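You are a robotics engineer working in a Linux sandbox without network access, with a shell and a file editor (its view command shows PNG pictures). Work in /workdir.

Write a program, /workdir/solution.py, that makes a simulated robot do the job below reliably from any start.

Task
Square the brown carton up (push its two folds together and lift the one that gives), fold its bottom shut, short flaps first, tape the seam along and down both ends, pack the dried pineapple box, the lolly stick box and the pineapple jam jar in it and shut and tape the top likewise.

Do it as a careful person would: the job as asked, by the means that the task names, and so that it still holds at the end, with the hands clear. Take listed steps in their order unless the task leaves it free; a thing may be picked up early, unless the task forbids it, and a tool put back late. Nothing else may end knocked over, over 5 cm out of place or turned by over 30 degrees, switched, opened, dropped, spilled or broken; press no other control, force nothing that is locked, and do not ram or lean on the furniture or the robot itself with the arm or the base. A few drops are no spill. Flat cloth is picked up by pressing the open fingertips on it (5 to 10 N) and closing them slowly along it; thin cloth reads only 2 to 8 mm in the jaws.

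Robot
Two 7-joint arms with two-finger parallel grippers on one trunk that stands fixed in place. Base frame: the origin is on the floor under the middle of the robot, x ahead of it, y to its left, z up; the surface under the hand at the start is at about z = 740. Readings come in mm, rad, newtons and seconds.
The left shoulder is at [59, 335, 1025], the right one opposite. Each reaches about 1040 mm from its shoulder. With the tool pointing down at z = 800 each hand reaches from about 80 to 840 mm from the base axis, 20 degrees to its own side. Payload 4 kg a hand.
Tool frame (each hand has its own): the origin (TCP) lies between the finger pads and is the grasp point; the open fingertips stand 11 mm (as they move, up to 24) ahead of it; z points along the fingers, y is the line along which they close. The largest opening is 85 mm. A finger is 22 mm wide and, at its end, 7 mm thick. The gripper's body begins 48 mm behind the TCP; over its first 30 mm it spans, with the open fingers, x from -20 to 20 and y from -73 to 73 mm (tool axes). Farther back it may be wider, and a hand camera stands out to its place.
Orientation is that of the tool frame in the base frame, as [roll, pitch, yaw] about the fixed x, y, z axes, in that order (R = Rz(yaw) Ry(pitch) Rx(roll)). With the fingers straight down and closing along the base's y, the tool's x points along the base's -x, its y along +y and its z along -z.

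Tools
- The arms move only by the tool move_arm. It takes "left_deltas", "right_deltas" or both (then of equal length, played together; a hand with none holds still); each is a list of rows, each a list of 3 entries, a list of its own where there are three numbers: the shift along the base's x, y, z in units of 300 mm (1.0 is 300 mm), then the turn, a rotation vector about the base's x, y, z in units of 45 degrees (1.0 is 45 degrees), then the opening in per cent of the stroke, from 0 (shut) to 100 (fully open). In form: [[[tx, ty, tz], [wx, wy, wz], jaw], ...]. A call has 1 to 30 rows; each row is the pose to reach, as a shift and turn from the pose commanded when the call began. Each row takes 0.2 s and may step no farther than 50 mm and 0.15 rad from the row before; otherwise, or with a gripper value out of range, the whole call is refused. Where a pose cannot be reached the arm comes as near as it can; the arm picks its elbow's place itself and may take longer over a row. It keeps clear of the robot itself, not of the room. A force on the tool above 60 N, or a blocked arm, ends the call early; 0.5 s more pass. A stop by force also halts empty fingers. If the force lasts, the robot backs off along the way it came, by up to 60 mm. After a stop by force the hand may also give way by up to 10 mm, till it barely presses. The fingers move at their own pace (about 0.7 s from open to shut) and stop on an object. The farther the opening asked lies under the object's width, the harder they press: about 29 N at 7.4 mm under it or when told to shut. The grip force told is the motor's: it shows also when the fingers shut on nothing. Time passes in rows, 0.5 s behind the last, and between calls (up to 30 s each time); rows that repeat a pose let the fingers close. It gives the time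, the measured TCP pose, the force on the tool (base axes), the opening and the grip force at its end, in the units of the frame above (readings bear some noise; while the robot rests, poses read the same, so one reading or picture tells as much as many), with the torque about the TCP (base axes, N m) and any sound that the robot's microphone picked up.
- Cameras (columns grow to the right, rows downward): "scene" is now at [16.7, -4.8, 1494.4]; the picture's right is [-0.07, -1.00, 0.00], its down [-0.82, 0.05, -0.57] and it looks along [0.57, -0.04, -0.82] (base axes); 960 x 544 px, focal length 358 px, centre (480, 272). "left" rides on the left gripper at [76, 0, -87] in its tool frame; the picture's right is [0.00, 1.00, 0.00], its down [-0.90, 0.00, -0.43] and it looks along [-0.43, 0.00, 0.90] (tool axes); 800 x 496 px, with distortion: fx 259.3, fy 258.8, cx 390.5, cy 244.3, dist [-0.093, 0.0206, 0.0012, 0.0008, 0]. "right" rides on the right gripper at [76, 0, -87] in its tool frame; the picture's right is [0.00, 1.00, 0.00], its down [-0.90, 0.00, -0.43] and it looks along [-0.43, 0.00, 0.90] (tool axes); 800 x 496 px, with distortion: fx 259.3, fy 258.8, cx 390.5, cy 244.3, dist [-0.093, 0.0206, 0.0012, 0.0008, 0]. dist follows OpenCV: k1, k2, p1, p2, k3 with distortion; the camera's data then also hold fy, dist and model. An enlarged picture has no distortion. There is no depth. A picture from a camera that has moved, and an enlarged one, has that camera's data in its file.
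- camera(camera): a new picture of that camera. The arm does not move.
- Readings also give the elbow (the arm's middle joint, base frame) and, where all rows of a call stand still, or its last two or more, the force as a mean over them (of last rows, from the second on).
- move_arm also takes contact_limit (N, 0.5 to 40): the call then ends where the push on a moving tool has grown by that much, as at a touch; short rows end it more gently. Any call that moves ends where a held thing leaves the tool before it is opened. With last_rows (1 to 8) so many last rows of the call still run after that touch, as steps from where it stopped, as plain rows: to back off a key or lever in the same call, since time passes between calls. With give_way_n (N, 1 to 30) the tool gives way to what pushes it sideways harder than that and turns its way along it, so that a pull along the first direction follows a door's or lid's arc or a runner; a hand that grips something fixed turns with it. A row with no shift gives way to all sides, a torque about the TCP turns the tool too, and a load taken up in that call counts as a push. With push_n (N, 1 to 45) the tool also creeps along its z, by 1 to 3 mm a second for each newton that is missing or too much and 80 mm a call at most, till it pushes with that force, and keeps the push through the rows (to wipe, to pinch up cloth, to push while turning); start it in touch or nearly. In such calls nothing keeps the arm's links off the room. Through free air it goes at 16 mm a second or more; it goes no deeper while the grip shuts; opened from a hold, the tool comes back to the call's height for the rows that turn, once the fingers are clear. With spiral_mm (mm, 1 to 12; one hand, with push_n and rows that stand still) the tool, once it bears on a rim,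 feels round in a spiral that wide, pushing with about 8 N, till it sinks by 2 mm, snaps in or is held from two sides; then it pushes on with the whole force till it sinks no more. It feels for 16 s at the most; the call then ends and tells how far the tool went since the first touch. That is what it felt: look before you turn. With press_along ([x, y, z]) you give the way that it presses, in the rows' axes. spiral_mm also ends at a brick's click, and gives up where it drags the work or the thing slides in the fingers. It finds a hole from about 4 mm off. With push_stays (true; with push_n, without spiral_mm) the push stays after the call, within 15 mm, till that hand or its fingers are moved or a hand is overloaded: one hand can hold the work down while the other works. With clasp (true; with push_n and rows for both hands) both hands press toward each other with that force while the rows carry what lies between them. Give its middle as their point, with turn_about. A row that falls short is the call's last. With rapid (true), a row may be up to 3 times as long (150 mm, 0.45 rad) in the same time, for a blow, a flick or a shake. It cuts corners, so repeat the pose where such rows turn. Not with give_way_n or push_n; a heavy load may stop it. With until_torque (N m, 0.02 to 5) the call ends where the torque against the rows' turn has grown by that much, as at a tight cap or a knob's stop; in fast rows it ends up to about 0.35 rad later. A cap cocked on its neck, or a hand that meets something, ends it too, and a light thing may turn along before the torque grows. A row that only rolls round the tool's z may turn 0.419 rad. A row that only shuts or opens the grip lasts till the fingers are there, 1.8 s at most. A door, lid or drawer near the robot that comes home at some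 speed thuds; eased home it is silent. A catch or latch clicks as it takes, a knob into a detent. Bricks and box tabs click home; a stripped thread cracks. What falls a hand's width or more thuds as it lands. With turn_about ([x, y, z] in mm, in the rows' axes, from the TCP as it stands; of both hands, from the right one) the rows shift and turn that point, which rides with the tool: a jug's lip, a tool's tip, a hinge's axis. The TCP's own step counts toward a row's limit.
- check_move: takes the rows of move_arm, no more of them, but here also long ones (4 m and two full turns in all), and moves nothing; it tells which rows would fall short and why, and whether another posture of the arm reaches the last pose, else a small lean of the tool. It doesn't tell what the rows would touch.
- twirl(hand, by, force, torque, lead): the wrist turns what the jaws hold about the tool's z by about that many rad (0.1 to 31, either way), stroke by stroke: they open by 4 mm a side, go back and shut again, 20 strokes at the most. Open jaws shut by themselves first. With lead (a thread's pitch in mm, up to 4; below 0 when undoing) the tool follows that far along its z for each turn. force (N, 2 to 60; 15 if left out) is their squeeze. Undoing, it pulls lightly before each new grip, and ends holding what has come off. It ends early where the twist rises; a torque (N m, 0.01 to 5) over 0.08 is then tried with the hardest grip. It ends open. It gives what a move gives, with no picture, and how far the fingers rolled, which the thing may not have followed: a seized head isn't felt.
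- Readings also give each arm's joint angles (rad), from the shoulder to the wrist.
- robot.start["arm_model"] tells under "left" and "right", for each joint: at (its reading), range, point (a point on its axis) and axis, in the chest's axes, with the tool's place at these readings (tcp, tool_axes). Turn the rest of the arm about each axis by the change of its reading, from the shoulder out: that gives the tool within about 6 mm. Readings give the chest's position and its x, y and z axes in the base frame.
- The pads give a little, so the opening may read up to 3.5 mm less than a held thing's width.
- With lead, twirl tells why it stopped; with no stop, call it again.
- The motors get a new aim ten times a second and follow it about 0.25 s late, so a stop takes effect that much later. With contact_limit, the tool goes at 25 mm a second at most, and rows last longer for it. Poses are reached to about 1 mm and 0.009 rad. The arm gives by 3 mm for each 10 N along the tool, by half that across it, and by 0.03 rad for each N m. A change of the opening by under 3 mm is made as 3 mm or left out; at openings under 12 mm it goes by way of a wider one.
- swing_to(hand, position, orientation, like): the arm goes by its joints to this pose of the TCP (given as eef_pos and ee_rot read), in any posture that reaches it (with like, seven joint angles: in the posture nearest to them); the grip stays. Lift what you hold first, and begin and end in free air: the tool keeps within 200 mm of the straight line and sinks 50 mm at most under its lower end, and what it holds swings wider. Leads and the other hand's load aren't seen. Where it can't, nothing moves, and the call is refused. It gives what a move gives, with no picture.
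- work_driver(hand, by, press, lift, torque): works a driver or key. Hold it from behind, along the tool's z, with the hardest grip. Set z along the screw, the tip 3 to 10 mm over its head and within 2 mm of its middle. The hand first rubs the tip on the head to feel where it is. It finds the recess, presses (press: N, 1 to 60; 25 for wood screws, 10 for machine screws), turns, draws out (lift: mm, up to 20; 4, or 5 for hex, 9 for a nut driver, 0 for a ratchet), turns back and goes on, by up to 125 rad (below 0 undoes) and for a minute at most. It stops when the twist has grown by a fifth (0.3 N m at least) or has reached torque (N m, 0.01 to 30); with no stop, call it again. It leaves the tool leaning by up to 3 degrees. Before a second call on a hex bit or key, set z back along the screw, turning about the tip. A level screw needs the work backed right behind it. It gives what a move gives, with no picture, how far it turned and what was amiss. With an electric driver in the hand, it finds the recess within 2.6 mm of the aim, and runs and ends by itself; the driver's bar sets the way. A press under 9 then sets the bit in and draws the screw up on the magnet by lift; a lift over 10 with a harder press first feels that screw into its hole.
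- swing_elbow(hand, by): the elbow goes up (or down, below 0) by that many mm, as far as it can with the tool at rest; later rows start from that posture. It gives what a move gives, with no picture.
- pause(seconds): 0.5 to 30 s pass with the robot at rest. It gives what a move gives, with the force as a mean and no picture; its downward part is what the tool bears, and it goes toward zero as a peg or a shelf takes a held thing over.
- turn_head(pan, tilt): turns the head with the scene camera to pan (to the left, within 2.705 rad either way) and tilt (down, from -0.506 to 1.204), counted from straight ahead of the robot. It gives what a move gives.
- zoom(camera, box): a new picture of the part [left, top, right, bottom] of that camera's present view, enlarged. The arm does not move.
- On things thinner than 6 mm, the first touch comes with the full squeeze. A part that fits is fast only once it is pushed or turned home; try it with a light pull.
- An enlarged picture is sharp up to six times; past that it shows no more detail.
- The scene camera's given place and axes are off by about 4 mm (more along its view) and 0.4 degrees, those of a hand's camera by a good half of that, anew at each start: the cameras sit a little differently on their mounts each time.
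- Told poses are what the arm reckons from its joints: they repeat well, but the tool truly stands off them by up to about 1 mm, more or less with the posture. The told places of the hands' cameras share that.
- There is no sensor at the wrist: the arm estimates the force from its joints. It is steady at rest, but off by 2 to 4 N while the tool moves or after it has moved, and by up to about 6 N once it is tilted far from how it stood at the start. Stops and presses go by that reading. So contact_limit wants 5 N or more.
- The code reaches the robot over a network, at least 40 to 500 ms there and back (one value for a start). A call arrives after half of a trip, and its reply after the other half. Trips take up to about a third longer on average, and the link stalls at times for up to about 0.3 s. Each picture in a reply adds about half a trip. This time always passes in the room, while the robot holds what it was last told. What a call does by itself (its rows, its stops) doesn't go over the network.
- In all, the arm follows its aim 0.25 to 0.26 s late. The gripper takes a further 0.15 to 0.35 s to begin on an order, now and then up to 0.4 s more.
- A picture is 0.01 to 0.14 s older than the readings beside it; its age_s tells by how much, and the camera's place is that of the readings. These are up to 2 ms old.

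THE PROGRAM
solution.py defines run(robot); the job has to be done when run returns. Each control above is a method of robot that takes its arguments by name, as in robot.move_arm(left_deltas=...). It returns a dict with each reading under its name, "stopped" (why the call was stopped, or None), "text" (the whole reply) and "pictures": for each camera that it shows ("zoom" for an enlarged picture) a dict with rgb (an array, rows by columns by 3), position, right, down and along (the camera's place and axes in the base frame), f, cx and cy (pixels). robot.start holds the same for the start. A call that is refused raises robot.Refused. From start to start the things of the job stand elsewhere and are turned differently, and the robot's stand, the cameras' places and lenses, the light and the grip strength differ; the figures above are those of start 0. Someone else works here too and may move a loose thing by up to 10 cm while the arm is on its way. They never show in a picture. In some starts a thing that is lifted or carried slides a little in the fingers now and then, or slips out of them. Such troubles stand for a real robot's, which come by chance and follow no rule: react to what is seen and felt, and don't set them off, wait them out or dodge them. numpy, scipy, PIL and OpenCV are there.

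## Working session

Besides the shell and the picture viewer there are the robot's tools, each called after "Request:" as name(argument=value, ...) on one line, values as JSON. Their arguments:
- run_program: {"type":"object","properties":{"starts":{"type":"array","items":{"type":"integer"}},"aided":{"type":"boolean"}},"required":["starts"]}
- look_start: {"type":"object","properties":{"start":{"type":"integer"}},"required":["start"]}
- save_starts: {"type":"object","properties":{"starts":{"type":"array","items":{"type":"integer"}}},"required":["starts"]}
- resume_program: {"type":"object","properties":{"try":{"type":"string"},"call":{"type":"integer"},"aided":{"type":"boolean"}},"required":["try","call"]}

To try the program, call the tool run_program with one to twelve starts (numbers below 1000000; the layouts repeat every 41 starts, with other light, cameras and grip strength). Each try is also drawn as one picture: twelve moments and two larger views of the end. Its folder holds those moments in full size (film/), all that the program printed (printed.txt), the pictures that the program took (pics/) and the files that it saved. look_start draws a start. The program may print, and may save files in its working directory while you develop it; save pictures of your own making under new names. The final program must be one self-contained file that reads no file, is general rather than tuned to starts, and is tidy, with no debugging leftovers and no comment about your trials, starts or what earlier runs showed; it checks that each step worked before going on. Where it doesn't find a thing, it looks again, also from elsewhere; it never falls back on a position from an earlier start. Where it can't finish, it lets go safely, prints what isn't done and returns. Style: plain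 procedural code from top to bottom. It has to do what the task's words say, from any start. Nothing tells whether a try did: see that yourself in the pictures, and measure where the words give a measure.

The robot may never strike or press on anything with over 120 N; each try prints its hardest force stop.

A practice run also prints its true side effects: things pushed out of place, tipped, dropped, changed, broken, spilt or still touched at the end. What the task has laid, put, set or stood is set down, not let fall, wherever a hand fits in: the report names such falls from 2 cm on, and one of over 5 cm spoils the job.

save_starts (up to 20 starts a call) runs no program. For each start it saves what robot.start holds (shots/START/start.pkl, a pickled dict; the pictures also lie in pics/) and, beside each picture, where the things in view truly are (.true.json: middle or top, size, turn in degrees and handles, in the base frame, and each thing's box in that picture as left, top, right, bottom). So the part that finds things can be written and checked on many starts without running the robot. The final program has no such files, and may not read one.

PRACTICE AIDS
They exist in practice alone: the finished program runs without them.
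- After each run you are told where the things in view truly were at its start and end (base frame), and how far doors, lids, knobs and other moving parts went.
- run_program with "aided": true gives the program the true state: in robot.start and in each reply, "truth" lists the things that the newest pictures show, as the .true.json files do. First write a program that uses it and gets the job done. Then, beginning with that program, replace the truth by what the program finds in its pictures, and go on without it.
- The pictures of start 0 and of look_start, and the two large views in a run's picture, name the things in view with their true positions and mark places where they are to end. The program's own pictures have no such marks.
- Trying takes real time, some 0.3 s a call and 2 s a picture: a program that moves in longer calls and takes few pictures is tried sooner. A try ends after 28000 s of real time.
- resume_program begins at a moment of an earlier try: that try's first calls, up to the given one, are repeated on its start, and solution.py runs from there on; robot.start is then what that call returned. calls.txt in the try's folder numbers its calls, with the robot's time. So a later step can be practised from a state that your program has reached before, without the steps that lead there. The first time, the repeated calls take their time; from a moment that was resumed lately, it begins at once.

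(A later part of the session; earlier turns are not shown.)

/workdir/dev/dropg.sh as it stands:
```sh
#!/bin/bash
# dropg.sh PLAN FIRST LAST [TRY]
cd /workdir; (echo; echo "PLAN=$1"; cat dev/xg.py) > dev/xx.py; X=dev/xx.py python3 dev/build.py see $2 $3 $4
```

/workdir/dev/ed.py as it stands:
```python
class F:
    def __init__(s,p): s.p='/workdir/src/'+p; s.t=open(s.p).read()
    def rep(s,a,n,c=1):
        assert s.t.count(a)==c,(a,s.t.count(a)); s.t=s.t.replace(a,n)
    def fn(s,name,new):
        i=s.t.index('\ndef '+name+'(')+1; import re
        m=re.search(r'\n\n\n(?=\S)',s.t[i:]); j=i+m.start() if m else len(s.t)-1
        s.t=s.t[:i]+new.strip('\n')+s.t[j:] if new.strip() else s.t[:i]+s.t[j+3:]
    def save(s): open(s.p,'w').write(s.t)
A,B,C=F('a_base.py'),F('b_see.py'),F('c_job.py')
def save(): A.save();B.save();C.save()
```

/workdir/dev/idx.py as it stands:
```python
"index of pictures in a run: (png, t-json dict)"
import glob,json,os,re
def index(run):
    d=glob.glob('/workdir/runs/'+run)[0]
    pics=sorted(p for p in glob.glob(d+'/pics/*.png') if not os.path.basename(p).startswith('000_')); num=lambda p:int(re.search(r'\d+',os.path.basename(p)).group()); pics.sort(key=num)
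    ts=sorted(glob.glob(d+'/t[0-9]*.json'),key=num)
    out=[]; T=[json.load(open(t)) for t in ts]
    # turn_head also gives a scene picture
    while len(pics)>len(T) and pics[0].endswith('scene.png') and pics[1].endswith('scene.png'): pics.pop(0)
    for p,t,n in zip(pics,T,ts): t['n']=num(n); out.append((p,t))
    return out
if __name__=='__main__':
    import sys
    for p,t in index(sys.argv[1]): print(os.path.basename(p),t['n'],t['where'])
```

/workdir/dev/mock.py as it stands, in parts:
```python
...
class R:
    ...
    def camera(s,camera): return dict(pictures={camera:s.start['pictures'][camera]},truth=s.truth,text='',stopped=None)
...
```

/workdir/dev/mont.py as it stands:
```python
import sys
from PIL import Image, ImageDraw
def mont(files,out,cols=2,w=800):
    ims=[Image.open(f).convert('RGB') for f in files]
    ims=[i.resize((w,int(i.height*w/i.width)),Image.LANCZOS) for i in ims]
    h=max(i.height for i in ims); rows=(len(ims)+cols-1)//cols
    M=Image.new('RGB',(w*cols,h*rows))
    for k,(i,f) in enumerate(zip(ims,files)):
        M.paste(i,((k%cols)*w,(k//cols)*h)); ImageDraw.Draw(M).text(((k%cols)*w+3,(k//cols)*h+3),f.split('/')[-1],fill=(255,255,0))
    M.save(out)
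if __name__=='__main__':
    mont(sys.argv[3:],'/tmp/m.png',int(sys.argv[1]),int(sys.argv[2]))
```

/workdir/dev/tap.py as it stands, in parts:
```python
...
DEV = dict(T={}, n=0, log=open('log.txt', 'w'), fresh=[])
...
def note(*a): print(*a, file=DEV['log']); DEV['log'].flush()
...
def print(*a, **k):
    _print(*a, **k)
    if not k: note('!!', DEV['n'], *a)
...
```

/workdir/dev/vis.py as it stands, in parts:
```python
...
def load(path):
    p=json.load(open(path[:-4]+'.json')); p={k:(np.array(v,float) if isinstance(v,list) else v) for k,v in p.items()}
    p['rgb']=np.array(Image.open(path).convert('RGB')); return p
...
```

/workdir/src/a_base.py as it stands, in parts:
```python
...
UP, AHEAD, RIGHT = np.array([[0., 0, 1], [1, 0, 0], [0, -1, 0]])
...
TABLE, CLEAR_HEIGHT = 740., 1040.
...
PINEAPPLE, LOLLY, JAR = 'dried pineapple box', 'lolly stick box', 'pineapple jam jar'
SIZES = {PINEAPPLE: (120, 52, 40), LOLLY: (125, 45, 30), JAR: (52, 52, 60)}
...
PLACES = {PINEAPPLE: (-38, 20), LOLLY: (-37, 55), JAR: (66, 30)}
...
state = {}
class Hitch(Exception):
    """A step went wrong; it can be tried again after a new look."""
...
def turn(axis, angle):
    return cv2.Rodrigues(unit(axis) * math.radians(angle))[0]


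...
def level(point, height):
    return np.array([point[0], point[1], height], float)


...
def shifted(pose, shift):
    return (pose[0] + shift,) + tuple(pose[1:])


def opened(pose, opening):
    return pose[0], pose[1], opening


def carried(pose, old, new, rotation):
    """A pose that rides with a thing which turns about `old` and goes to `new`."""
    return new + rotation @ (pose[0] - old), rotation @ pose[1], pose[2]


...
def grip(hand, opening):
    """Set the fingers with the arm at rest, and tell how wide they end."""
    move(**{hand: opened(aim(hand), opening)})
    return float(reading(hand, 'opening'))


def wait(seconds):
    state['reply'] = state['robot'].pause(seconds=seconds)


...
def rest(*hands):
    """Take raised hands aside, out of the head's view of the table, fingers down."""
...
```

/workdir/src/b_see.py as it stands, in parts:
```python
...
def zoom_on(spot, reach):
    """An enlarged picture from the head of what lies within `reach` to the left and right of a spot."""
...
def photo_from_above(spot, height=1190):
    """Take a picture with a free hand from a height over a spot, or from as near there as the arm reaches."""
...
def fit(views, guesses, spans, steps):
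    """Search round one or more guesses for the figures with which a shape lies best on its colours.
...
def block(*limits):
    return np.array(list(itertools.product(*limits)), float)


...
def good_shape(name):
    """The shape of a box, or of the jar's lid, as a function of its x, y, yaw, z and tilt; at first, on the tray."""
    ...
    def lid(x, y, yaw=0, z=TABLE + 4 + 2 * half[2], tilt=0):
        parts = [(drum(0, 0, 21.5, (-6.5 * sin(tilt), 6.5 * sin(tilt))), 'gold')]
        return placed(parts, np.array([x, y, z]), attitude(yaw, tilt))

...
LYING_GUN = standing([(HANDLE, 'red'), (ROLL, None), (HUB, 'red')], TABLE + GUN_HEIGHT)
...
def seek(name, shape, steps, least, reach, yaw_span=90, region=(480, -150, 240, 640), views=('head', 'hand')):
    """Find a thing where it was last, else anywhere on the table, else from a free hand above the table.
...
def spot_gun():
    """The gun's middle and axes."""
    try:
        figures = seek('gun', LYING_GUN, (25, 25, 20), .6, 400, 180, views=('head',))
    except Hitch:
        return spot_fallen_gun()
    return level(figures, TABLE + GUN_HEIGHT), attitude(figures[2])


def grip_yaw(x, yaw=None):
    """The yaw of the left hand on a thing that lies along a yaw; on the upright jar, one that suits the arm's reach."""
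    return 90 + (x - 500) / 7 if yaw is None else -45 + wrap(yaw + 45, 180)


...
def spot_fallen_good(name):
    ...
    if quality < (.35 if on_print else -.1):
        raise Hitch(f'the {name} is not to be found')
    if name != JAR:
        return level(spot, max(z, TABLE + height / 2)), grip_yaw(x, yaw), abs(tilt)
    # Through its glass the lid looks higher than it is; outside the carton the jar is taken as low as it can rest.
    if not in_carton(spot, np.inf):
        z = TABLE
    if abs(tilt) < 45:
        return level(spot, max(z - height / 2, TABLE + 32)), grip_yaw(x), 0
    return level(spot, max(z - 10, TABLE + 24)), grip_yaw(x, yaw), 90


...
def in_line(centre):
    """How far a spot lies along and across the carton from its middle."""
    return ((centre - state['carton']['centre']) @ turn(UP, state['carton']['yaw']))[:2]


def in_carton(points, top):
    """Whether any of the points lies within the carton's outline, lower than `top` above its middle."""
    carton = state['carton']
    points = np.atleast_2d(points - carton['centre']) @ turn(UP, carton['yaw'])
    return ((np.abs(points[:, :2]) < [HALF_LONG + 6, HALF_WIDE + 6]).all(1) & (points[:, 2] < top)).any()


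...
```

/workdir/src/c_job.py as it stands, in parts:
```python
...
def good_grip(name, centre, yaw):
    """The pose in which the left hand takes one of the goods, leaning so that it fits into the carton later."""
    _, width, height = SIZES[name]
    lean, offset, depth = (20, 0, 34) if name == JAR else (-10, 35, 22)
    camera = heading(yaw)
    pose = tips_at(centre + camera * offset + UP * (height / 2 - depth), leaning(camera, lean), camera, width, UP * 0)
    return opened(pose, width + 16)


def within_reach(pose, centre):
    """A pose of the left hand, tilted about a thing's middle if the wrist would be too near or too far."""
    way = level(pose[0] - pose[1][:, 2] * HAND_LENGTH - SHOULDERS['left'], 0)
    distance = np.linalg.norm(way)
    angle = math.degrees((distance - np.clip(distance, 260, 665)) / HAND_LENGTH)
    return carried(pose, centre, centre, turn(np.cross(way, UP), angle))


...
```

```bash
cd /workdir && cat > /tmp/e.py <<'E'
exec(open('dev/ed.py').read())
B.rep("figures = seek('gun', LYING_GUN, (25, 25, 20), .6, 400, 180, views=('head',))","figures = seek('gun', LYING_GUN, (25, 25, 20), .83, 400, 180, views=('head',))")
B.rep("return level(spot, max(z - 10, TABLE + 24)), grip_yaw(x, yaw), 90","return level(spot, max(z - 5, TABLE + 29)), grip_yaw(x, yaw), 90")
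B.rep("return level(spot, max(z - height / 2, TABLE + 32)), grip_yaw(x), 0","return level(spot, max(z - height / 2, TABLE + 31)), grip_yaw(x), 0")
C.rep("lean, offset, depth = (20, 0, 34) if name == JAR","lean, offset, depth = (20, 0, 39) if name == JAR")
save()
E
python3 /tmp/e.py; cat dev/drop.sh; cat dev/x.py | head -40; grep PLAN= dev/xx.py; dev/dropg.sh "{'dri':[[]],'lol':[[]],'pin':[[(1,.6),(1,.3),(2,.3)],[(1,.3),(2,.9)],[(1,.2),(3,.5)]]}" 0 12
```

```text
#!/bin/bash
# drop.sh SEED NDROP FIRST LAST [TRY]
cd /workdir; (echo; echo "SEED,NDROP=$1,$2"; cat ${XF:-dev/x.py}) > /tmp/xx.py; cp /tmp/xx.py dev/xx.py; X=dev/xx.py python3 dev/build.py see $3 $4 $5

# ---- deliberate drops of the gun, to practise the recovery
import random
_move = move
DROP = dict(left=0, at=None, rng=random.Random(SEED))
def move(left=None, right=None, step=40, **k):
    k['step'] = step; names = [f.name for f in traceback.extract_stack()]
    if DROP['left'] and right is not None and 'right' in state['held'] and 'tape_half' in names and 'clear_gun_away' not in names and k.get('holding') and not k.get('touch') and left is None and step > 10:
        rows = spread({'right': right if isinstance(right, list) else [right]}, step, k.get('twist', 7.5))['right']
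        if DROP['at'] is None: DROP['at'] = DROP['rng'].randint(10, 135)
        if DROP['at'] <= len(rows):
            _move(right=rows[:max(DROP['at'], 1)], **k); DROP['at'] = None; DROP['left'] -= 1
            _move(right=opened(aim('right'), 45)); wait(1); _move(right=opened(aim('right'), 0)); note(DEV['n'], 'DROP', names[-2], aim('right')[0], reading('right', 'opening'))
            raise Hitch('dropped on purpose')
        DROP['at'] -= len(rows)
    return _move(left, right, **k)
_carry = carry_out
def carry_out(task, step, *a):
    if step is not tape_half: return _carry(task, step, *a)
    state['doubts'] = 0
    for i in range(NDROP):
        DROP['left'] = 1
        try: step(); note('NO DROP'); DROP['at'] = None
        except Hitch as h: note('!!', DEV['n'], h)
        DROP['left'] = 0
        try: let_go()
        except Hitch as h: note('!!', DEV['n'], 'let_go', h); let_go()
        if not _carry('recover', lambda: (find_carton(), clear_gun_away())): return False
        note(DEV['n'], 'RECOVERED', status())
    return True
PLAN={'dri':[[]],'lol':[[]],'pin':[[(1,.6),(1,.7),(1,.55),(1,.8)]]}
```

Request:
run_program(starts=[338,480,481,482], aided=true)

```text
start 338: the program ran to its end; ended at 991 s after 479 calls; force stops 0; side effects: none; picture: runs/077_start338/film.png
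truly, at the start (base frame, mm): brown carton middle [450.0, -170.0, 742.0], turned -69.0 degrees; dried pineapple box middle [418.0, 131.0, 764.0], turned -46.0 degrees; brown carton inside top [410.0, -185.0, 823.0], turned -69.0 degrees; lolly stick box middle [357.0, 72.0, 759.0], turned -46.0 degrees; pineapple jam jar middle [475.0, 187.0, 774.0], turned -46.0 degrees; teal goods tray middle [414.0, 128.0, 745.0], turned -46.0 degrees; brown carton back bottom flap middle [424.0, -351.0, 751.0], turned to 0.0 degrees (shut 90.0, open 0.0); brown carton back wall middle [507.0, -319.0, 751.0], turned to 178.0 degrees (shut 90.0, open 0.0); brown carton back top flap middle [590.0, -288.0, 751.0], turned to -0.1 degrees (shut 90.0, open 0.0); brown carton front bottom flap middle [367.0, -202.0, 742.0], turned to -0.0 degrees (shut 90.0, open 0.0); brown carton left bottom flap middle [360.0, -173.0, 748.0], turned to 0.0 degrees (shut 90.0, open 0.0); brown carton left wall middle [439.0, -142.0, 748.0], turned to 2.0 degrees (shut 90.0, open 0.0); brown carton front top flap middle [533.0, -138.0, 742.0], turned to -0.0 degrees (shut 90.0, open 0.0); brown carton left top flap middle [518.0, -112.0, 748.0], turned to 0.0 degrees (shut 90.0, open 0.0); carton leaflet middle [759.0, -313.0, 873.0], turned -89.0 degrees; red tape gun middle [406.0, -589.0, 769.0], turned 10.0 degrees
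truly, at the end (base frame, mm): brown carton middle [346.0, -218.0, 790.0], turned 90.0 degrees; dried pineapple box middle [431.0, -180.0, 767.0], turned -89.0 degrees; brown carton inside top [428.0, -217.0, 748.0], turned 90.0 degrees; lolly stick box middle [431.0, -178.0, 802.0], turned -89.0 degrees; pineapple jam jar middle [808.0, 180.0, 770.0], turned -71.0 degrees; brown carton left top flap middle [429.0, -327.0, 875.0], turned to -0.0 degrees (shut 90.0, open 0.0); brown carton back top flap middle [510.0, -212.0, 879.0], turned to 0.5 degrees (shut 90.0, open 0.0); brown carton front top flap middle [347.0, -218.0, 879.0], turned to 0.4 degrees (shut 90.0, open 0.0); brown carton left wall middle [429.0, -327.0, 790.0], turned to 88.2 degrees (shut 90.0, open 0.0); red tape gun middle [432.0, -615.0, 769.0], turned 0.0 degrees; brown carton left bottom flap middle [428.0, -286.0, 746.0], turned to 89.9 degrees (shut 90.0, open 0.0); brown carton back wall middle [510.0, -212.0, 790.0], turned to 91.8 degrees (shut 90.0, open 0.0); brown carton right top flap middle [427.0, -103.0, 875.0], turned to -0.0 degrees (shut 90.0, open 0.0); brown carton front bottom flap middle [387.0, -218.0, 742.0], turned to 90.2 degrees (shut 90.0, open 0.0); brown carton back bottom flap middle [469.0, -212.0, 742.0], turned to 90.2 degrees (shut 90.0, open 0.0); carton leaflet middle [759.0, -313.0, 873.0], turned -89.0 degrees
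truly, parts that move: brown carton back bottom flap turns from 90 (shut) to 0 (open) degrees: 0 at the start, -1.1 to 90.3 on the way, 90.2 at the end; brown carton back wall turns from 90 (shut) to 0 (open) degrees: 178 at the start, 49.6 to 178 on the way, 91.8 at the end; brown carton back top flap turns from 90 (shut) to 0 (open) degrees: -0.1 at the start, -0.7 to 3.2 on the way, 0.5 at the end; brown carton front bottom flap turns from 90 (shut) to 0 (open) degrees: -0 at the start, -0.9 to 90.4 on the way, 90.2 at the end; brown carton left bottom flap turns from 90 (shut) to 0 (open) degrees: 0 at the start, 0 to 93 on the way, 89.9 at the end; brown carton left wall turns from 90 (shut) to 0 (open) degrees: 2 at the start, 2 to 130.4 on the way, 88.2 at the end; brown carton front top flap turns from 90 (shut) to 0 (open) degrees: -0 at the start, -2 to 1.6 on the way, 0.4 at the end; brown carton left top flap turns from 90 (shut) to 0 (open) degrees: 0 at the start, 0 to 0 on the way, -0 at the end
While trying to pack the pineapple jam jar: dropped on purpose
While trying to pack the pineapple jam jar: dropped on purpose
While trying to pack the pineapple jam jar: the pineapple jam jar is not to be found
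While trying to pack the pineapple jam jar: the pineapple jam jar is not to be found
While trying to pack the pineapple jam jar: the pineapple jam jar is not to be found
While trying to pack the pineapple jam jar: the pineapple jam jar is not to be found
While trying to pack the pineapple jam jar: the pineapple jam jar is not to be found
While trying to pack the pineapple jam jar: the pineapple jam jar is not to be found
While trying to pack the pineapple jam jar: the pineapple jam jar is not to be found
While trying to pack the pineapple jam jar: the pineapple jam jar is not to be found
While trying to pack the pineapple jam jar: the pineapple jam jar is not to be found
While trying to pack the pineapple jam jar: the pineapple jam jar is not to be found
== end 479 990.5 C[ 428. -215.  790.] y90 t90 p88 bb90 fb90 lb90 rb90

start 480: the program ran to its end; ended at 1042 s after 462 calls; force stops 0; side effects: none; picture: runs/077_start480/film.png
truly, at the start (base frame, mm): brown carton middle [503.0, -13.0, 742.0], turned -113.0 degrees; dried pineapple box middle [500.0, 321.0, 764.0], turned -151.0 degrees; brown carton inside top [464.0, 3.0, 823.0], turned -113.0 degrees; lolly stick box middle [459.0, 395.0, 759.0], turned -151.0 degrees; pineapple jam jar middle [538.0, 251.0, 774.0], turned -151.0 degrees; brown carton back wall middle [442.0, -161.0, 751.0], turned to 178.0 degrees (shut 90.0, open 0.0); brown carton back bottom flap middle [360.0, -127.0, 751.0], turned to 0.0 degrees (shut 90.0, open 0.0); brown carton back top flap middle [524.0, -195.0, 751.0], turned to 0.0 degrees (shut 90.0, open 0.0); brown carton left wall middle [515.0, 15.0, 748.0], turned to 2.0 degrees (shut 90.0, open 0.0); brown carton front bottom flap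 middle [421.0, 21.0, 742.0], turned to 0.0 degrees (shut 90.0, open 0.0); teal goods tray middle [497.0, 325.0, 745.0], turned -151.0 degrees; brown carton left bottom flap middle [436.0, 47.0, 748.0], turned to 0.0 degrees (shut 90.0, open 0.0); brown carton front top flap middle [585.0, -47.0, 742.0], turned to 0.0 degrees (shut 90.0, open 0.0); brown carton left top flap middle [593.0, -18.0, 748.0], turned to 0.0 degrees (shut 90.0, open 0.0); red tape gun middle [550.0, -421.0, 769.0], turned 31.0 degrees
truly, at the end (base frame, mm): brown carton middle [348.0, -201.0, 790.0], turned 90.0 degrees; dried pineapple box middle [431.0, -160.0, 767.0], turned 89.0 degrees; brown carton inside top [430.0, -201.0, 748.0], turned 90.0 degrees; lolly stick box middle [431.0, -153.0, 802.0], turned 90.0 degrees; pineapple jam jar middle [431.0, -263.0, 777.0], turned 12.0 degrees; brown carton left top flap middle [429.0, -311.0, 875.0], turned to 0.0 degrees (shut 90.0, open 0.0); brown carton left wall middle [429.0, -311.0, 790.0], turned to 88.2 degrees (shut 90.0, open 0.0); brown carton back top flap middle [511.0, -197.0, 879.0], turned to 0.1 degrees (shut 90.0, open 0.0); brown carton front top flap middle [348.0, -201.0, 879.0], turned to 0.0 degrees (shut 90.0, open 0.0); red tape gun middle [434.0, -599.0, 769.0], turned 0.0 degrees; teal goods tray middle [494.0, 324.0, 745.0], turned -152.0 degrees; brown carton left bottom flap middle [428.0, -270.0, 745.0], turned to 89.7 degrees (shut 90.0, open 0.0); brown carton back wall middle [511.0, -197.0, 790.0], turned to 91.8 degrees (shut 90.0, open 0.0); brown carton right top flap middle [430.0, -88.0, 875.0], turned to 1.3 degrees (shut 90.0, open 0.0); brown carton front bottom flap middle [389.0, -201.0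, 742.0], turned to 90.0 degrees (shut 90.0, open 0.0); brown carton back bottom flap middle [471.0, -197.0, 742.0], turned to 90.0 degrees (shut 90.0, open 0.0)
truly, parts that move: brown carton back wall turns from 90 (shut) to 0 (open) degrees: 178 at the start, 49.5 to 178 on the way, 91.8 at the end; brown carton back bottom flap turns from 90 (shut) to 0 (open) degrees: 0 at the start, 0 to 90.3 on the way, 90 at the end; brown carton back top flap turns from 90 (shut) to 0 (open) degrees: 0 at the start, -1.9 to 2.8 on the way, 0.1 at the end; brown carton left wall turns from 90 (shut) to 0 (open) degrees: 2 at the start, 2 to 130.5 on the way, 88.2 at the end; brown carton front bottom flap turns from 90 (shut) to 0 (open) degrees: 0 at the start, 0 to 90.4 on the way, 90 at the end; brown carton left bottom flap turns from 90 (shut) to 0 (open) degrees: 0 at the start, 0 to 93.9 on the way, 89.7 at the end; brown carton front top flap turns from 90 (shut) to 0 (open) degrees: 0 at the start, -1.4 to 1.8 on the way, 0 at the end; brown carton left top flap turns from 90 (shut) to 0 (open) degrees: 0 at the start, 0 to 0 on the way, 0 at the end
While trying to tape the bottom to one end: stopped in row 19 (right hand): the held thing left the tool
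While trying to tape the bottom to one end: stopped in row 23 (right hand): the held thing left the tool
While trying to pack the pineapple jam jar: dropped on purpose
While trying to pack the pineapple jam jar: dropped on purpose
== end 462 1041.6 C[ 429.5 -199.   790. ] y90 t90 p88 bb90 fb90 lb90 rb90

start 481: the program ran to its end; ended at 980 s after 443 calls; force stops 0; side effects: none; picture: runs/077_start481/film.png
truly, at the start (base frame, mm): brown carton middle [503.0, -144.0, 742.0], turned -113.0 degrees; dried pineapple box middle [461.0, 170.0, 764.0], turned 142.0 degrees; brown carton inside top [464.0, -128.0, 823.0], turned -113.0 degrees; lolly stick box middle [514.0, 236.0, 759.0], turned 142.0 degrees; pineapple jam jar middle [411.0, 107.0, 774.0], turned 142.0 degrees; teal goods tray middle [464.0, 174.0, 745.0], turned 142.0 degrees; brown carton back wall middle [441.0, -292.0, 751.0], turned to 178.0 degrees (shut 90.0, open 0.0); brown carton back top flap middle [523.0, -326.0, 751.0], turned to 0.0 degrees (shut 90.0, open 0.0); brown carton left wall middle [514.0, -116.0, 748.0], turned to 2.0 degrees (shut 90.0, open 0.0); brown carton front top flap middle [585.0, -178.0, 742.0], turned to 0.0 degrees (shut 90.0, open 0.0); brown carton left top flap middle [593.0, -149.0, 748.0], turned to 0.0 degrees (shut 90.0, open 0.0); brown carton back bottom flap middle [359.0, -257.0, 751.0], turned to 0.0 degrees (shut 90.0, open 0.0); brown carton front bottom flap middle [421.0, -110.0, 742.0], turned to 0.0 degrees (shut 90.0, open 0.0); brown carton left bottom flap middle [436.0, -83.0, 748.0], turned to 0.0 degrees (shut 90.0, open 0.0); carton leaflet middle [811.0, -226.0, 873.0], turned -81.0 degrees
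truly, at the end (base frame, mm): brown carton middle [346.0, -202.0, 790.0], turned 89.0 degrees; dried pineapple box middle [430.0, -162.0, 767.0], turned 89.0 degrees; brown carton inside top [428.0, -203.0, 748.0], turned 89.0 degrees; lolly stick box middle [430.0, -159.0, 802.0], turned 90.0 degrees; pineapple jam jar middle [429.0, -267.0, 773.0], turned -2.0 degrees; brown carton left top flap middle [427.0, -311.0, 875.0], turned to 1.5 degrees (shut 90.0, open 0.0); brown carton left wall middle [427.0, -312.0, 790.0], turned to 88.0 degrees (shut 90.0, open 0.0); brown carton back top flap middle [510.0, -199.0, 879.0], turned to 0.1 degrees (shut 90.0, open 0.0); brown carton front top flap middle [347.0, -202.0, 879.0], turned to 0.4 degrees (shut 90.0, open 0.0); red tape gun middle [438.0, -619.0, 769.0], turned 0.0 degrees; brown carton left bottom flap middle [426.0, -272.0, 746.0], turned to 89.9 degrees (shut 90.0, open 0.0); brown carton back wall middle [510.0, -199.0, 790.0], turned to 92.0 degrees (shut 90.0, open 0.0); brown carton right top flap middle [429.0, -89.0, 875.0], turned to -0.0 degrees (shut 90.0, open 0.0); brown carton front bottom flap middle [387.0, -203.0, 742.0], turned to 90.2 degrees (shut 90.0, open 0.0); brown carton back bottom flap middle [469.0, -198.0, 742.0], turned to 90.2 degrees (shut 90.0, open 0.0)
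truly, parts that move: brown carton back wall turns from 90 (shut) to 0 (open) degrees: 178 at the start, 50 to 178 on the way, 92 at the end; brown carton back top flap turns from 90 (shut) to 0 (open) degrees: 0 at the start, -0.9 to 3.1 on the way, 0.1 at the end; brown carton left wall turns from 90 (shut) to 0 (open) degrees: 2 at the start, 2 to 130 on the way, 88 at the end; brown carton front top flap turns from 90 (shut) to 0 (open) degrees: 0 at the start, -1.5 to 1.6 on the way, 0.4 at the end; brown carton left top flap turns from 90 (shut) to 0 (open) degrees: 0 at the start, -1.3 to 1.6 on the way, 1.5 at the end; brown carton back bottom flap turns from 90 (shut) to 0 (open) degrees: 0 at the start, 0 to 90.3 on the way, 90.2 at the end; brown carton front bottom flap turns from 90 (shut) to 0 (open) degrees: 0 at the start, 0 to 90.4 on the way, 90.2 at the end; brown carton left bottom flap turns from 90 (shut) to 0 (open) degrees: 0 at the start, 0 to 94.2 on the way, 89.9 at the end
While trying to pack the pineapple jam jar: dropped on purpose
While trying to pack the pineapple jam jar: dropped on purpose
While trying to pack the pineapple jam jar: dropped on purpose
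While trying to pack the pineapple jam jar: the carton does not stay at its station
While trying to pack the pineapple jam jar: stopped in row 5 (left hand): the held thing left the tool
== end 443 980.0 C[ 428.  -200.5  790. ] y89 t90 p88 bb90 fb90 lb90 rb90

start 482: the program ran to its end; ended at 944 s after 359 calls; force stops 0; side effects: none; picture: runs/077_start482/film.png
truly, at the start (base frame, mm): brown carton middle [509.0, -174.0, 742.0], turned -112.0 degrees; dried pineapple box middle [613.0, 119.0, 764.0], turned -158.0 degrees; brown carton inside top [470.0, -159.0, 823.0], turned -112.0 degrees; lolly stick box middle [581.0, 198.0, 759.0], turned -158.0 degrees; pineapple jam jar middle [642.0, 45.0, 774.0], turned -158.0 degrees; brown carton left wall middle [520.0, -147.0, 748.0], turned to 2.0 degrees (shut 90.0, open 0.0); brown carton back wall middle [449.0, -323.0, 751.0], turned to 178.0 degrees (shut 90.0, open 0.0); brown carton left top flap middle [599.0, -178.0, 748.0], turned to 0.0 degrees (shut 90.0, open 0.0); brown carton front top flap middle [591.0, -208.0, 742.0], turned to 0.0 degrees (shut 90.0, open 0.0); brown carton left bottom flap middle [441.0, -115.0, 748.0], turned to 0.0 degrees (shut 90.0, open 0.0); brown carton front bottom flap middle [426.0, -141.0, 742.0], turned to 0.0 degrees (shut 90.0, open 0.0); brown carton back top flap middle [531.0, -356.0, 751.0], turned to 0.0 degrees (shut 90.0, open 0.0); brown carton back bottom flap middle [367.0, -290.0, 751.0], turned to 0.0 degrees (shut 90.0, open 0.0); teal goods tray middle [611.0, 124.0, 745.0], turned -158.0 degrees; red tape gun middle [536.0, -527.0, 769.0], turned 2.0 degrees; carton leaflet middle [864.0, -308.0, 873.0], turned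 -98.0 degrees
truly, at the end (base frame, mm): brown carton middle [350.0, -216.0, 790.0], turned 89.0 degrees; dried pineapple box middle [433.0, -176.0, 767.0], turned 89.0 degrees; brown carton inside top [431.0, -217.0, 748.0], turned 89.0 degrees; lolly stick box middle [431.0, -174.0, 802.0], turned 89.0 degrees; pineapple jam jar middle [435.0, -281.0, 777.0], turned -172.0 degrees; brown carton left top flap middle [430.0, -327.0, 875.0], turned to -0.0 degrees (shut 90.0, open 0.0); brown carton back top flap middle [513.0, -213.0, 879.0], turned to 0.2 degrees (shut 90.0, open 0.0); brown carton front top flap middle [350.0, -216.0, 879.0], turned to 0.7 degrees (shut 90.0, open 0.0); brown carton left wall middle [430.0, -327.0, 790.0], turned to 88.2 degrees (shut 90.0, open 0.0); red tape gun middle [437.0, -613.0, 769.0], turned 0.0 degrees; brown carton left bottom flap middle [429.0, -286.0, 746.0], turned to 89.9 degrees (shut 90.0, open 0.0); brown carton back wall middle [513.0, -213.0, 790.0], turned to 91.8 degrees (shut 90.0, open 0.0); brown carton right top flap middle [433.0, -103.0, 875.0], turned to -0.0 degrees (shut 90.0, open 0.0); brown carton front bottom flap middle [390.0, -216.0, 742.0], turned to 90.2 degrees (shut 90.0, open 0.0); brown carton back bottom flap middle [473.0, -213.0, 742.0], turned to 90.2 degrees (shut 90.0, open 0.0)
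truly, parts that move: brown carton left wall turns from 90 (shut) to 0 (open) degrees: 2 at the start, 2 to 130.6 on the way, 88.2 at the end; brown carton back wall turns from 90 (shut) to 0 (open) degrees: 178 at the start, 49.4 to 178 on the way, 91.8 at the end; brown carton left top flap turns from 90 (shut) to 0 (open) degrees: 0 at the start, 0 to 0 on the way, -0 at the end; brown carton front top flap turns from 90 (shut) to 0 (open) degrees: 0 at the start, -1.5 to 1.7 on the way, 0.7 at the end; brown carton left bottom flap turns from 90 (shut) to 0 (open) degrees: 0 at the start, 0 to 94.4 on the way, 89.9 at the end; brown carton front bottom flap turns from 90 (shut) to 0 (open) degrees: 0 at the start, 0 to 90.4 on the way, 90.2 at the end; brown carton back top flap turns from 90 (shut) to 0 (open) degrees: 0 at the start, -0.9 to 2.8 on the way, 0.2 at the end; brown carton back bottom flap turns from 90 (shut) to 0 (open) degrees: 0 at the start, 0 to 90.3 on the way, 90.2 at the end
While trying to pack the pineapple jam jar: dropped on purpose
While trying to pack the pineapple jam jar: dropped on purpose
== end 359 943.7 C[ 431.5 -214.5  790. ] y89 t90 p88 bb90 fb90 lb90 rb90
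```

```bash
cd /workdir && grep -n "SPOT\|!!\|DROP\|take_good:143\|shove\|PACKED" runs/077_start481/log.txt | sed -E 's/ q\[[^]]*\]//g' | cut -c1-210 | tail -24; python3 - <<'E'
import glob,json
import numpy as np
v=[]
for s in range(41):
    for f in glob.glob(f'shots/{s}/**/*.true.json',recursive=True):
        d=json.load(open(f)); d=d if isinstance(d,list) else d.get('things',d)
        for t in (d if isinstance(d,list) else d.values()):
            if 'leaflet' in str(t.get('name','')): v.append((s,t)); break
        else: continue
        break
print(len(v), v[0])
E
```

```text
329:293 t660 move_ take_good:1430 C[ 430. -200.  790.] y89 t90 p88 bb90 fb90 lb90 rb90 |l [552 172 780] F[0 0 0] o48.0/0
332:296 t665 move_ take_good:1430 C[ 430. -200.  790.] y89 t90 p88 bb90 fb90 lb90 rb90 |l [502 183 781] F[2 -1 -1] o51.5/19
336:300 DROP 1 0.3 [501.8 182.2 891.2] dri[ 432 -161  767]y89t0 lol[ 432 -159  802]y90t0 pin[492 188 770]y-127t98
337:!! 300 While trying to pack the pineapple jam jar: dropped on purpose
355:319 SPOT [513.3 179.8 769. ] -19 90 true [492 188 770]y-127t98
360:324 t718 move_ take_good:1430 C[ 430. -200.  790.] y89 t90 p88 bb90 fb90 lb90 rb90 |l [544 170 779] F[0 0 0] o48.0/0
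363:327 t723 move_ take_good:1430 C[ 430. -200.  790.] y89 t90 p88 bb90 fb90 lb90 rb90 |l [495 186 779] F[2 -1 0] o51.5/19
369:333 DROP 2 0.3 [469.1  -9.8 984.4] dri[ 432 -162  767]y89t0 lol[ 432 -160  802]y90t0 pin[441 -61 766]y87t98
370:!! 333 While trying to pack the pineapple jam jar: dropped on purpose
389:353 SPOT [464.1 -60.9 769. ] -9 90 true [441 -61 766]y87t98
390:354 t771 move_ shove_carton:1385 C[ 430. -201.  790.] y89 t90 p88 bb90 fb90 lb90 rb90 |r [432 -199 909] F[0 -1 1] o0.0/15
391:355 t778 move_ shove_carton:1386 C[ 430.  -290.5  790. ] y89 t90 p88 bb90 fb90 lb90 rb90 |r [431 -355 1013] F[0 -1 0] o0.0/15
392:356 t779 move_ shove_carton:1386 C[ 430.  -290.5  790. ] y89 t90 p88 bb90 fb90 lb90 rb90 |r [430 -355 1059] F[1 -2 0] o0.0/15
394:358 FIT shove_carton find_carton [ 431.9 -291.1  -90.6] q0.88 err[ 1.9 -0.6  0.4]
399:363 t797 move_ take_good:1430 C[ 430.  -290.5  790. ] y89 t90 p88 bb90 fb90 lb90 rb90 |l [496 -64 780] F[0 0 1] o48.0/0
402:366 t802 move_ take_good:1430 C[ 430.  -290.5  790. ] y89 t90 p88 bb90 fb90 lb90 rb90 |l [444 -58 781] F[2 -2 4] o51.5/17
405:!! 368 While trying to pack the pineapple jam jar: the carton does not stay at its station
434:398 SPOT [418.8 133.5 769. ] -107 90 true [413 112 769]y162t97
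439:403 t885 move_ take_good:1430 C[ 428.  -200.5  790. ] y89 t90 p88 bb90 fb90 lb90 rb90 |l [409 102 780] F[1 1 -1] o51.5/19
441:!! 404 While trying to pack the pineapple jam jar: stopped in row 5 (left hand): the held thing left the tool
459:423 SPOT [412.2 124.7 769. ] -110 90 true [404 104 770]y159t98
464:428 t939 move_ take_good:1430 C[ 428.  -200.5  790. ] y89 t90 p88 bb90 fb90 lb90 rb90 |l [401 95 780] F[2 0 -1] o51.5/19
480:PACKED pineapple jam jar dri[ 430 -162  767]y89t0 lol[ 430 -159  802]y90t0 pin[ 429 -267  773]y-2t97
481:!! 443 == end 443 980.0 C[ 428.  -200.5  790. ] y89 t90 p88 bb90 fb90 lb90 rb90
36 (0, {'name': 'carton leaflet', 'centre': [815.0, -288.0, 873.0], 'size': [420.0, 193.0, 265.0], 'yaw': -99.0, 'tilt': 0, 'foot_top_z': [740.0, 1005.0], 'box': [484, 95, 657, 220]})
```

```bash
cd /workdir && python3 - <<'E'
import glob,json
import numpy as np
v=[]
for s in range(41):
    for f in glob.glob(f'shots/{s}/**/*.true.json',recursive=True):
        d=json.load(open(f)); d=d if isinstance(d,list) else d.get('things',d)
        n={t['name']:t for t in d}
        if 'carton leaflet' in n:
            v.append((s,*n['carton leaflet']['centre'][:2],n['carton leaflet']['yaw'],*(n['teal goods tray']['centre'][:2] if 'teal goods tray' in n else (0,0)))); break
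for r in v: print(r)
E
cat dev/off.py | head -50
```

```text
(0, 815.0, -288.0, -99.0, 588.0, 130.0)
(1, 810.0, -150.0, -90.0, 574.0, 242.0)
(2, 819.0, -329.0, -86.0, 610.0, 124.0)
(3, 815.0, -261.0, -94.0, 588.0, 153.0)
(4, 816.0, -288.0, -82.0, 538.0, 182.0)
(5, 761.0, -200.0, -89.0, 498.0, 133.0)
(6, 761.0, -130.0, -91.0, 381.0, 162.0)
(7, 763.0, -142.0, -96.0, 492.0, 262.0)
(8, 766.0, -244.0, -90.0, 501.0, 125.0)
(10, 759.0, -314.0, -89.0, 414.0, 127.0)
(11, 812.0, -262.0, -89.0, 526.0, 182.0)
(12, 760.0, -305.0, -85.0, 546.0, 108.0)
(13, 760.0, -300.0, -90.0, 407.0, 43.0)
(14, 814.0, -252.0, -87.0, 431.0, 165.0)
(16, 816.0, -245.0, -92.0, 517.0, 130.0)
(17, 759.0, -279.0, -94.0, 337.0, 98.0)
(18, 765.0, -138.0, -90.0, 419.0, 267.0)
(19, 760.0, -52.0, -98.0, 377.0, 256.0)
(20, 819.0, -190.0, -86.0, 507.0, 193.0)
(21, 766.0, -72.0, -104.0, 368.0, 202.0)
(22, 760.0, -278.0, -77.0, 482.0, 208.0)
(23, 861.0, -89.0, -90.0, 621.0, 256.0)
(24, 863.0, -204.0, -96.0, 529.0, 222.0)
(25, 769.0, -257.0, -94.0, 516.0, 188.0)
(26, 810.0, -301.0, -96.0, 423.0, 134.0)
(27, 763.0, -259.0, -88.0, 567.0, 159.0)
(28, 762.0, -144.0, -101.0, 516.0, 210.0)
(30, 811.0, -226.0, -81.0, 464.0, 174.0)
(32, 810.0, -249.0, -96.0, 457.0, 181.0)
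(33, 810.0, -213.0, -96.0, 542.0, 149.0)
(34, 815.0, -276.0, -96.0, 497.0, 69.0)
(35, 814.0, -218.0, -101.0, 454.0, 224.0)
(37, 814.0, -212.0, -92.0, 583.0, 203.0)
(38, 810.0, -250.0, -90.0, 460.0, 150.0)
(39, 759.0, -157.0, -95.0, 451.0, 273.0)
(40, 764.0, -257.0, -77.0, 518.0, 176.0)
"offline access to the vision code"
import sys,time; sys.path.insert(0,'/workdir/dev')
from idx import index
from vis import load, Image
exec(open('/workdir/src/a_base.py').read()+open('/workdir/src/b_see.py').read())
np.set_printoptions(precision=1,suppress=True,linewidth=220)
def nomount(): state['mounts']={c:(np.zeros(3),np.eye(3)) for c in('scene','left','right')}
nomount()
def pic(p): 
    P=develop(load(p),'scene' if 'zoom' in p or 'scene' in p else p.split('_')[-1][:-4]); P['path']=p; return P
def truebox(t):
    T=t['all']; return (np.array(T['brown carton']['centre'])+T['brown carton back wall']['centre'])/2,T['brown carton']['yaw'],180-T['brown carton back wall']['now']
def draw(P,parts,pad=40,w=480,colour=None):
    im=(np.clip(cv2.cvtColor(P['pixels'],cv2.COLOR_HSV2RGB),0,1)*255).astype(np.uint8)
    if colour: im=cv2.cvtColor((likeness(P,colour)*127+128).astype(np.uint8),cv2.COLOR_GRAY2RGB)
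    o=[cv2.convexHull(project(P,p).astype(np.float32))[:,0] for p,_ in parts]; c=np.vstack(o); m=(c.min(0)+c.max(0))/2; h=max((c.max(0)-c.min(0))*[1,1.33])/2+pad; k=w/2/h
    A=np.array([[k,0,w/2-k*m[0]],[0,k,w*.375-k*m[1]]]); im=cv2.warpAffine(im,A,(w,int(w*.75)))
    for x in o: cv2.polylines(im,[((x@A[:,:2].T+A[:,2])*16).astype(np.int32)],True,(0,255,0),1,cv2.LINE_AA,4)
    cv2.putText(im,P['path'].split('start')[-1].replace('/pics',''),(3,12),0,.4,(255,0,255)); return im
def sheet(ims,cols=4):
    ims=ims+[ims[0]*0]*(-len(ims)%cols); Image.fromarray(np.vstack([np.hstack(ims[i:i+cols]) for i in range(0,len(ims),cols)])).save('/tmp/m.png')

def cal(I):
    nomount(); o=[]
    for p,t in I:
        if 'calibrate' in (t['where']+[''])[0] and 'zoom' not in p:
            h=p.split('_')[-1][:-4]; state['reply']=t['reply']; P=pic(p); calibrate_hand(h,P); c,y,a=truebox(t)
            f,q,_=fit(P,lambda x,y,w:tube(x,y,w,2),[c[0],c[1],y],(0,0,0),(8,8,4)); o.append(f-[c[0],c[1],y])
    return o
```

```bash
cd /workdir && python3 - <<'E'
import glob
from PIL import Image
f=sorted(glob.glob('runs/077_start338/pics/*.png'))[-7:]
print(f)
E
python3 dev/mont.py 3 640 $(ls runs/077_start338/pics/*.png | tail -6)
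```

```text
['runs/077_start338/pics/513_zoom.png', 'runs/077_start338/pics/514_zoom.png', 'runs/077_start338/pics/516_right.png', 'runs/077_start338/pics/519_right.png', 'runs/077_start338/pics/522_zoom.png', 'runs/077_start338/pics/524_right.png', 'runs/077_start338/pics/527_right.png']
```

View /tmp/m.png

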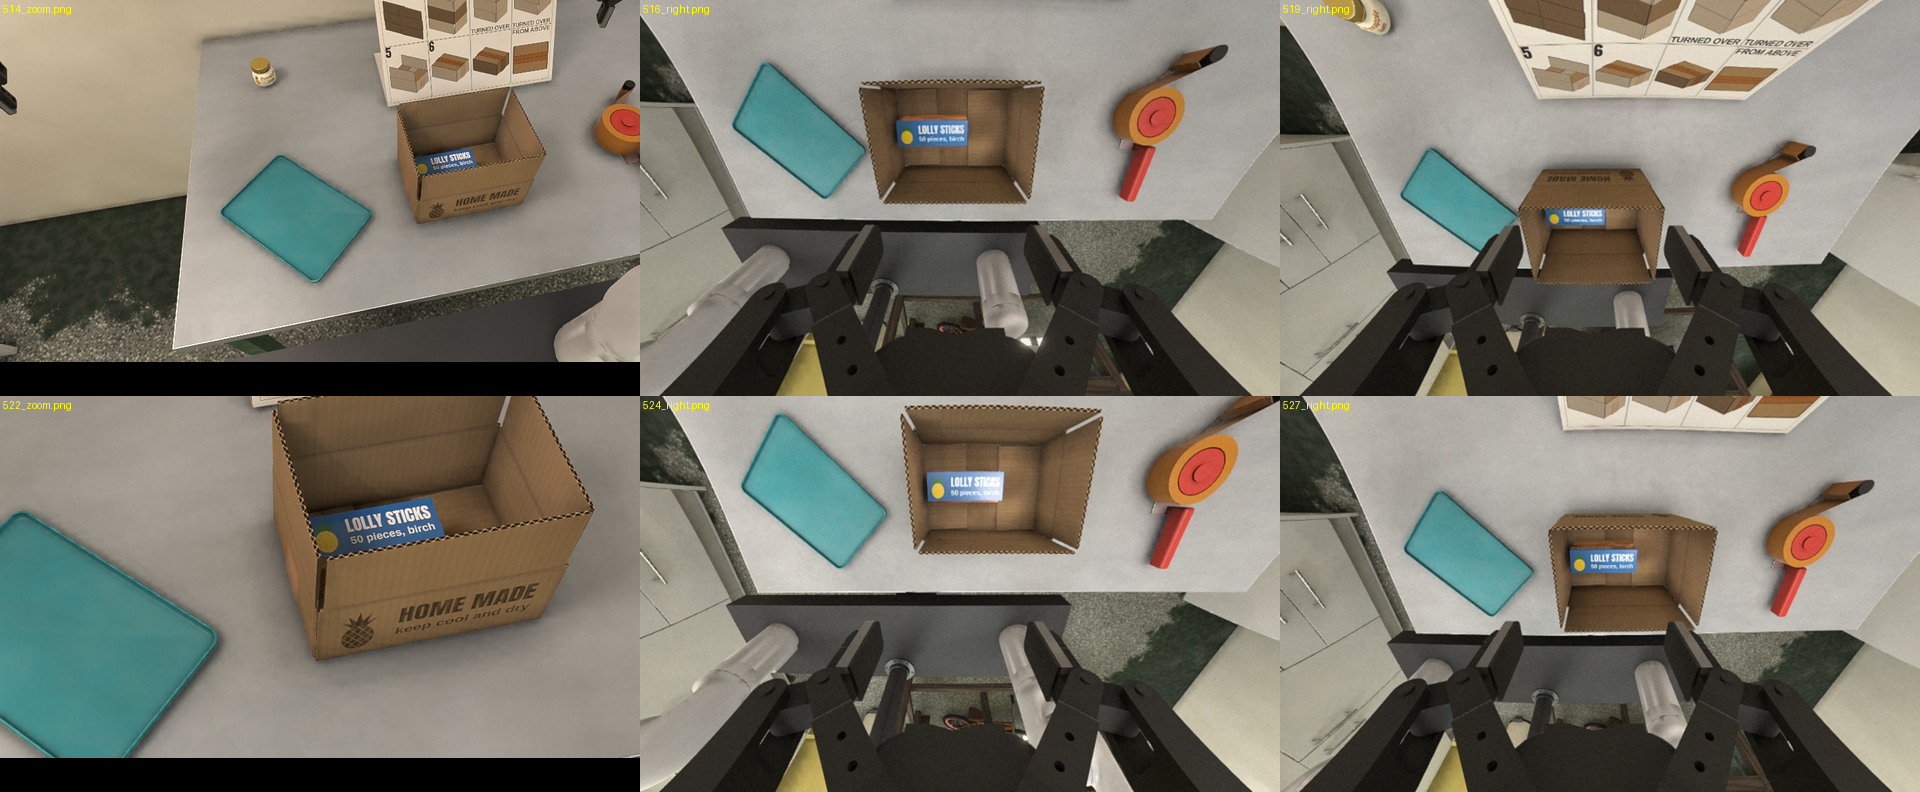

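```bash
cd /workdir && cat > /tmp/e.py <<'E'
exec(open('dev/ed.py').read())
B.fn('spot_fallen_good', '''def search_for(name, middle, spans, posts):
    """Search round a spot for one of the goods, from the head and from above two posts, then look from three sides.

    Gives the x, y, yaw, z and tilt of its shape, or None.
    """
    def search(pictures, x, y, z, spans, steps):
        guesses = [(x, y, 0, z, tilt) for tilt in ((0, 90) if name == JAR else (0,))]
        return fit([(picture, good_shape(name)) for picture in pictures], guesses, spans, steps)

    pictures = [zoom_on(middle, 650)] + [photo_from_above(post) for post in posts]
    finds = [search([picture], *middle, (*spans, 60, 0, 0), (24, 24, 60, 2, 2)) for picture in pictures]
    spot = level(max(finds, key=lambda find: (find[0][0] < middle[0] + spans[0], find[1]))[0], middle[2])
    # The lid mirrors the lamps into a camera on its left.
    pictures = [zoom_on(spot, 300)] + [photo_from_above(spot + AHEAD * x + RIGHT * 30) for x in (-30, 100)]
    figures, quality = search(pictures, *spot[:2], 815, (48, 48, 80, 60, 0), (16, 16, 26, 20, 10))
    # The packed boxes have yellow print, which is a little like the lid.
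    on_print = name == JAR and (np.abs(in_line(level(figures, 0)) - [PLACES[LOLLY][0], 0]) < [66, 28]).all()
    return tuple(figures) if quality > (.35 if on_print else -.1) else None


def spot_fallen_good(name):
    """The middle, yaw and tilt of one of the goods, wherever it is; for a jar on its side, the lid is the middle."""
    carton, height = state['carton']['centre'], SIZES[name][2]
    searches = [(np.array([470, 70, 785]), (260, 480), [carton + AHEAD * x for x in (30, 200)]),
                (np.array([570, 280, 785]), (336, 240), [np.array([x, 300, 785]) for x in (380, 750)])]
    for search in searches[::-1 if state['attempt'] % 3 == 0 else 1]:
        figures = search_for(name, *search)
        if figures:
            break
    else:
        raise Hitch(f'the {name} is not to be found')
    x, y, yaw, z, tilt = figures
    spot = np.array([x, y, z])
    if name != JAR:
        return level(spot, max(z, TABLE + height / 2)), grip_yaw(x, yaw), abs(tilt)
    # Through its glass the lid looks higher than it is; outside the carton the jar is taken as low as it can rest.
    if not in_carton(spot, np.inf):
        z = TABLE
    if abs(tilt) < 45:
        return level(spot, max(z - height / 2, TABLE + 31)), grip_yaw(x), 0
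    return level(spot, max(z - 5, TABLE + 29)), grip_yaw(x, yaw), 90
''')
save()
E
cp -r src src_ctx12a; python3 /tmp/e.py; grep -n "def search_for" -A 42 src/b_see.py | tail -8; python3 dev/build.py final; python3 dev/lint.py
```

```text
354-    # Through its glass the lid looks higher than it is; outside the carton the jar is taken as low as it can rest.
355-    if not in_carton(spot, np.inf):
356-        z = TABLE
357-    if abs(tilt) < 45:
358-        return level(spot, max(z - height / 2, TABLE + 31)), grip_yaw(x), 0
359-    return level(spot, max(z - 5, TABLE + 29)), grip_yaw(x, yaw), 90
360-
361-
lines 1582 long []
unused top ['run']
keys Counter({'carton': 25, 'seen': 11, 'picture': 11, 'robot': 9, 'held': 9, 'park': 8, 'reply': 7, 'station': 7, 'doubts': 5, 'mounts': 5, 'attempt': 5, 'aim': 4, 'gun home': 4, 'rips': 3, 'view': 2, 'arm_model': 1, 'gun taken': 1, 'homes': 1})
[]
```

```bash
cd /workdir && cat > /tmp/e.py <<'E'
exec(open('dev/ed.py').read())
B.rep('''    searches = [(np.array([470, 70, 785]), (260, 480), [carton + AHEAD * x for x in (30, 200)]),
                (np.array([570, 280, 785]), (336, 240), [np.array([x, 300, 785]) for x in (380, 750)])]
    for search in searches[::-1 if state['attempt'] % 3 == 0 else 1]:
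        figures = search_for(name, *search)
        if figures:
            break
    else:
        raise Hitch(f'the {name} is not to be found')
''','''    figures = (search_for(name, np.array([470, 70, 785]), (260, 480), [carton + AHEAD * x for x in (30, 200)])
               or search_for(name, np.array([570, 280, 785]), (336, 240), block((380, 750), [300], [785])))
    if not figures:
        raise Hitch(f'the {name} is not to be found')
''')
save()
E
python3 /tmp/e.py; cat dev/build.py | head -60; grep -n "DROP\|SPOT" runs/077_start338/log.txt | cut -c1-200
```

```text
"build.py MODE FIRST LAST [TRY]: MODE aid = truth, see = vision + log, final"
import os,sys,glob,pickle,py_compile
mode=sys.argv[1]; R=lambda p:open('/workdir/'+p).read()
s=R('src/a_base.py')+(R('src/b_see.py') if mode!='aid' else '')+R('src/c_job.py')
if mode!='final':
    first,last=int(sys.argv[2]),int(sys.argv[3]); saved=''
    if len(sys.argv)>4:
        t=sys.argv[4].split('_')+['*']; d=glob.glob(f'/workdir/runs/{int(t[0]):03d}_start{t[1]}')[0]; b=open(f'{d}/state{first}.pkl','rb').read(); saved=b.hex(); print('resume',d.split('/')[-1],'call',pickle.loads(b)['n'])
    s+=R('dev/tap.py')+(R('dev/aid.py') if mode=='aid' else R('dev/cmp.py'))+f'\nFIRST,LAST={first},{last}\nSAVED="{saved}"\n'
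if os.environ.get('X'): s+=R(os.environ['X'])
open('/workdir/solution.py','w').write(s); py_compile.compile('/workdir/solution.py',doraise=True)
314:276 DROP 1 0.6 [478.4 194.  964.4] dri[ 431 -180  767]y-89t0 lol[ 431 -178  802]y-89t0 pin[762 210 766]y-135t98
333:295 SPOT [742.4 222.7 769. ] -35 90 true [762 210 766]y-135t98
342:304 DROP 1 0.3 [764.3 205.  893. ] dri[ 431 -180  767]y-89t0 lol[ 431 -178  802]y-89t0 pin[808 180 770]y-71t0
```

```bash
cd /workdir && cat > dev/xp.py <<'E'

# ---- put the jar at awkward spots, to practise the search
SPOTS = [(810, 190, 0), (330, 330, 0), (770, 300, 0), (860, 150, 0)]
_move = move
TODO = dict(left=[])
def goods_status(): return ' '.join(f"{n[:3]}{np.array(DEV['T'][n]['centre']).astype(int)}y{DEV['T'][n]['yaw']:.0f}t{DEV['T'][n]['tilt']}" for n in SIZES if n in DEV['T'])
def take_good(name, centre, yaw, tilt, _f=take_good):
    r = _f(name, centre, yaw, tilt)
    if name == JAR and TODO['left']:
        centre, yaw, pose = r; x, y, _ = TODO['left'].pop(0); above = level(centre, 850); goal = np.array([x, y, 850.])
        _move(left=within_reach(shifted(pose, above - centre), above), step=20, holding=True)
        far = carried(pose, centre, goal, turn(UP, grip_yaw(x) - yaw if not tilt else 0))
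        _move(left=within_reach(far, goal), step=20, holding=True)
        _move(left=within_reach(shifted(far, -UP * 70), goal - UP * 70), step=5, holding=True); grip('left', 70); wait(1)
        _move(left=within_reach(shifted(opened(far, 70), UP * 100), goal + UP * 100), step=20); state['robot'].camera(camera='left'); note(DEV['n'], 'DROP', x, y, goods_status())
        raise Hitch('put aside on purpose')
    return r
_carry = carry_out
def carry_out(task, step, *a):
    if step is pack and a[0] == JAR: TODO['left'] = list(SPOTS)
    r = _carry(task, step, *a)
    if step is pack: note('PACKED' if r else 'FAILED', a[0], goods_status())
    return r or step is pack
def spot_fallen_good(name, _f=spot_fallen_good):
    r = _f(name); note(DEV['n'], 'SPOT', r[0], round(r[1]), round(r[2]), 'true', *[x for x in goods_status().replace('[ ', '[').split(name[:3])[1:]][:1]); return r
E
X=dev/xp.py python3 dev/build.py see 0 12
```

```text
(no output)
```

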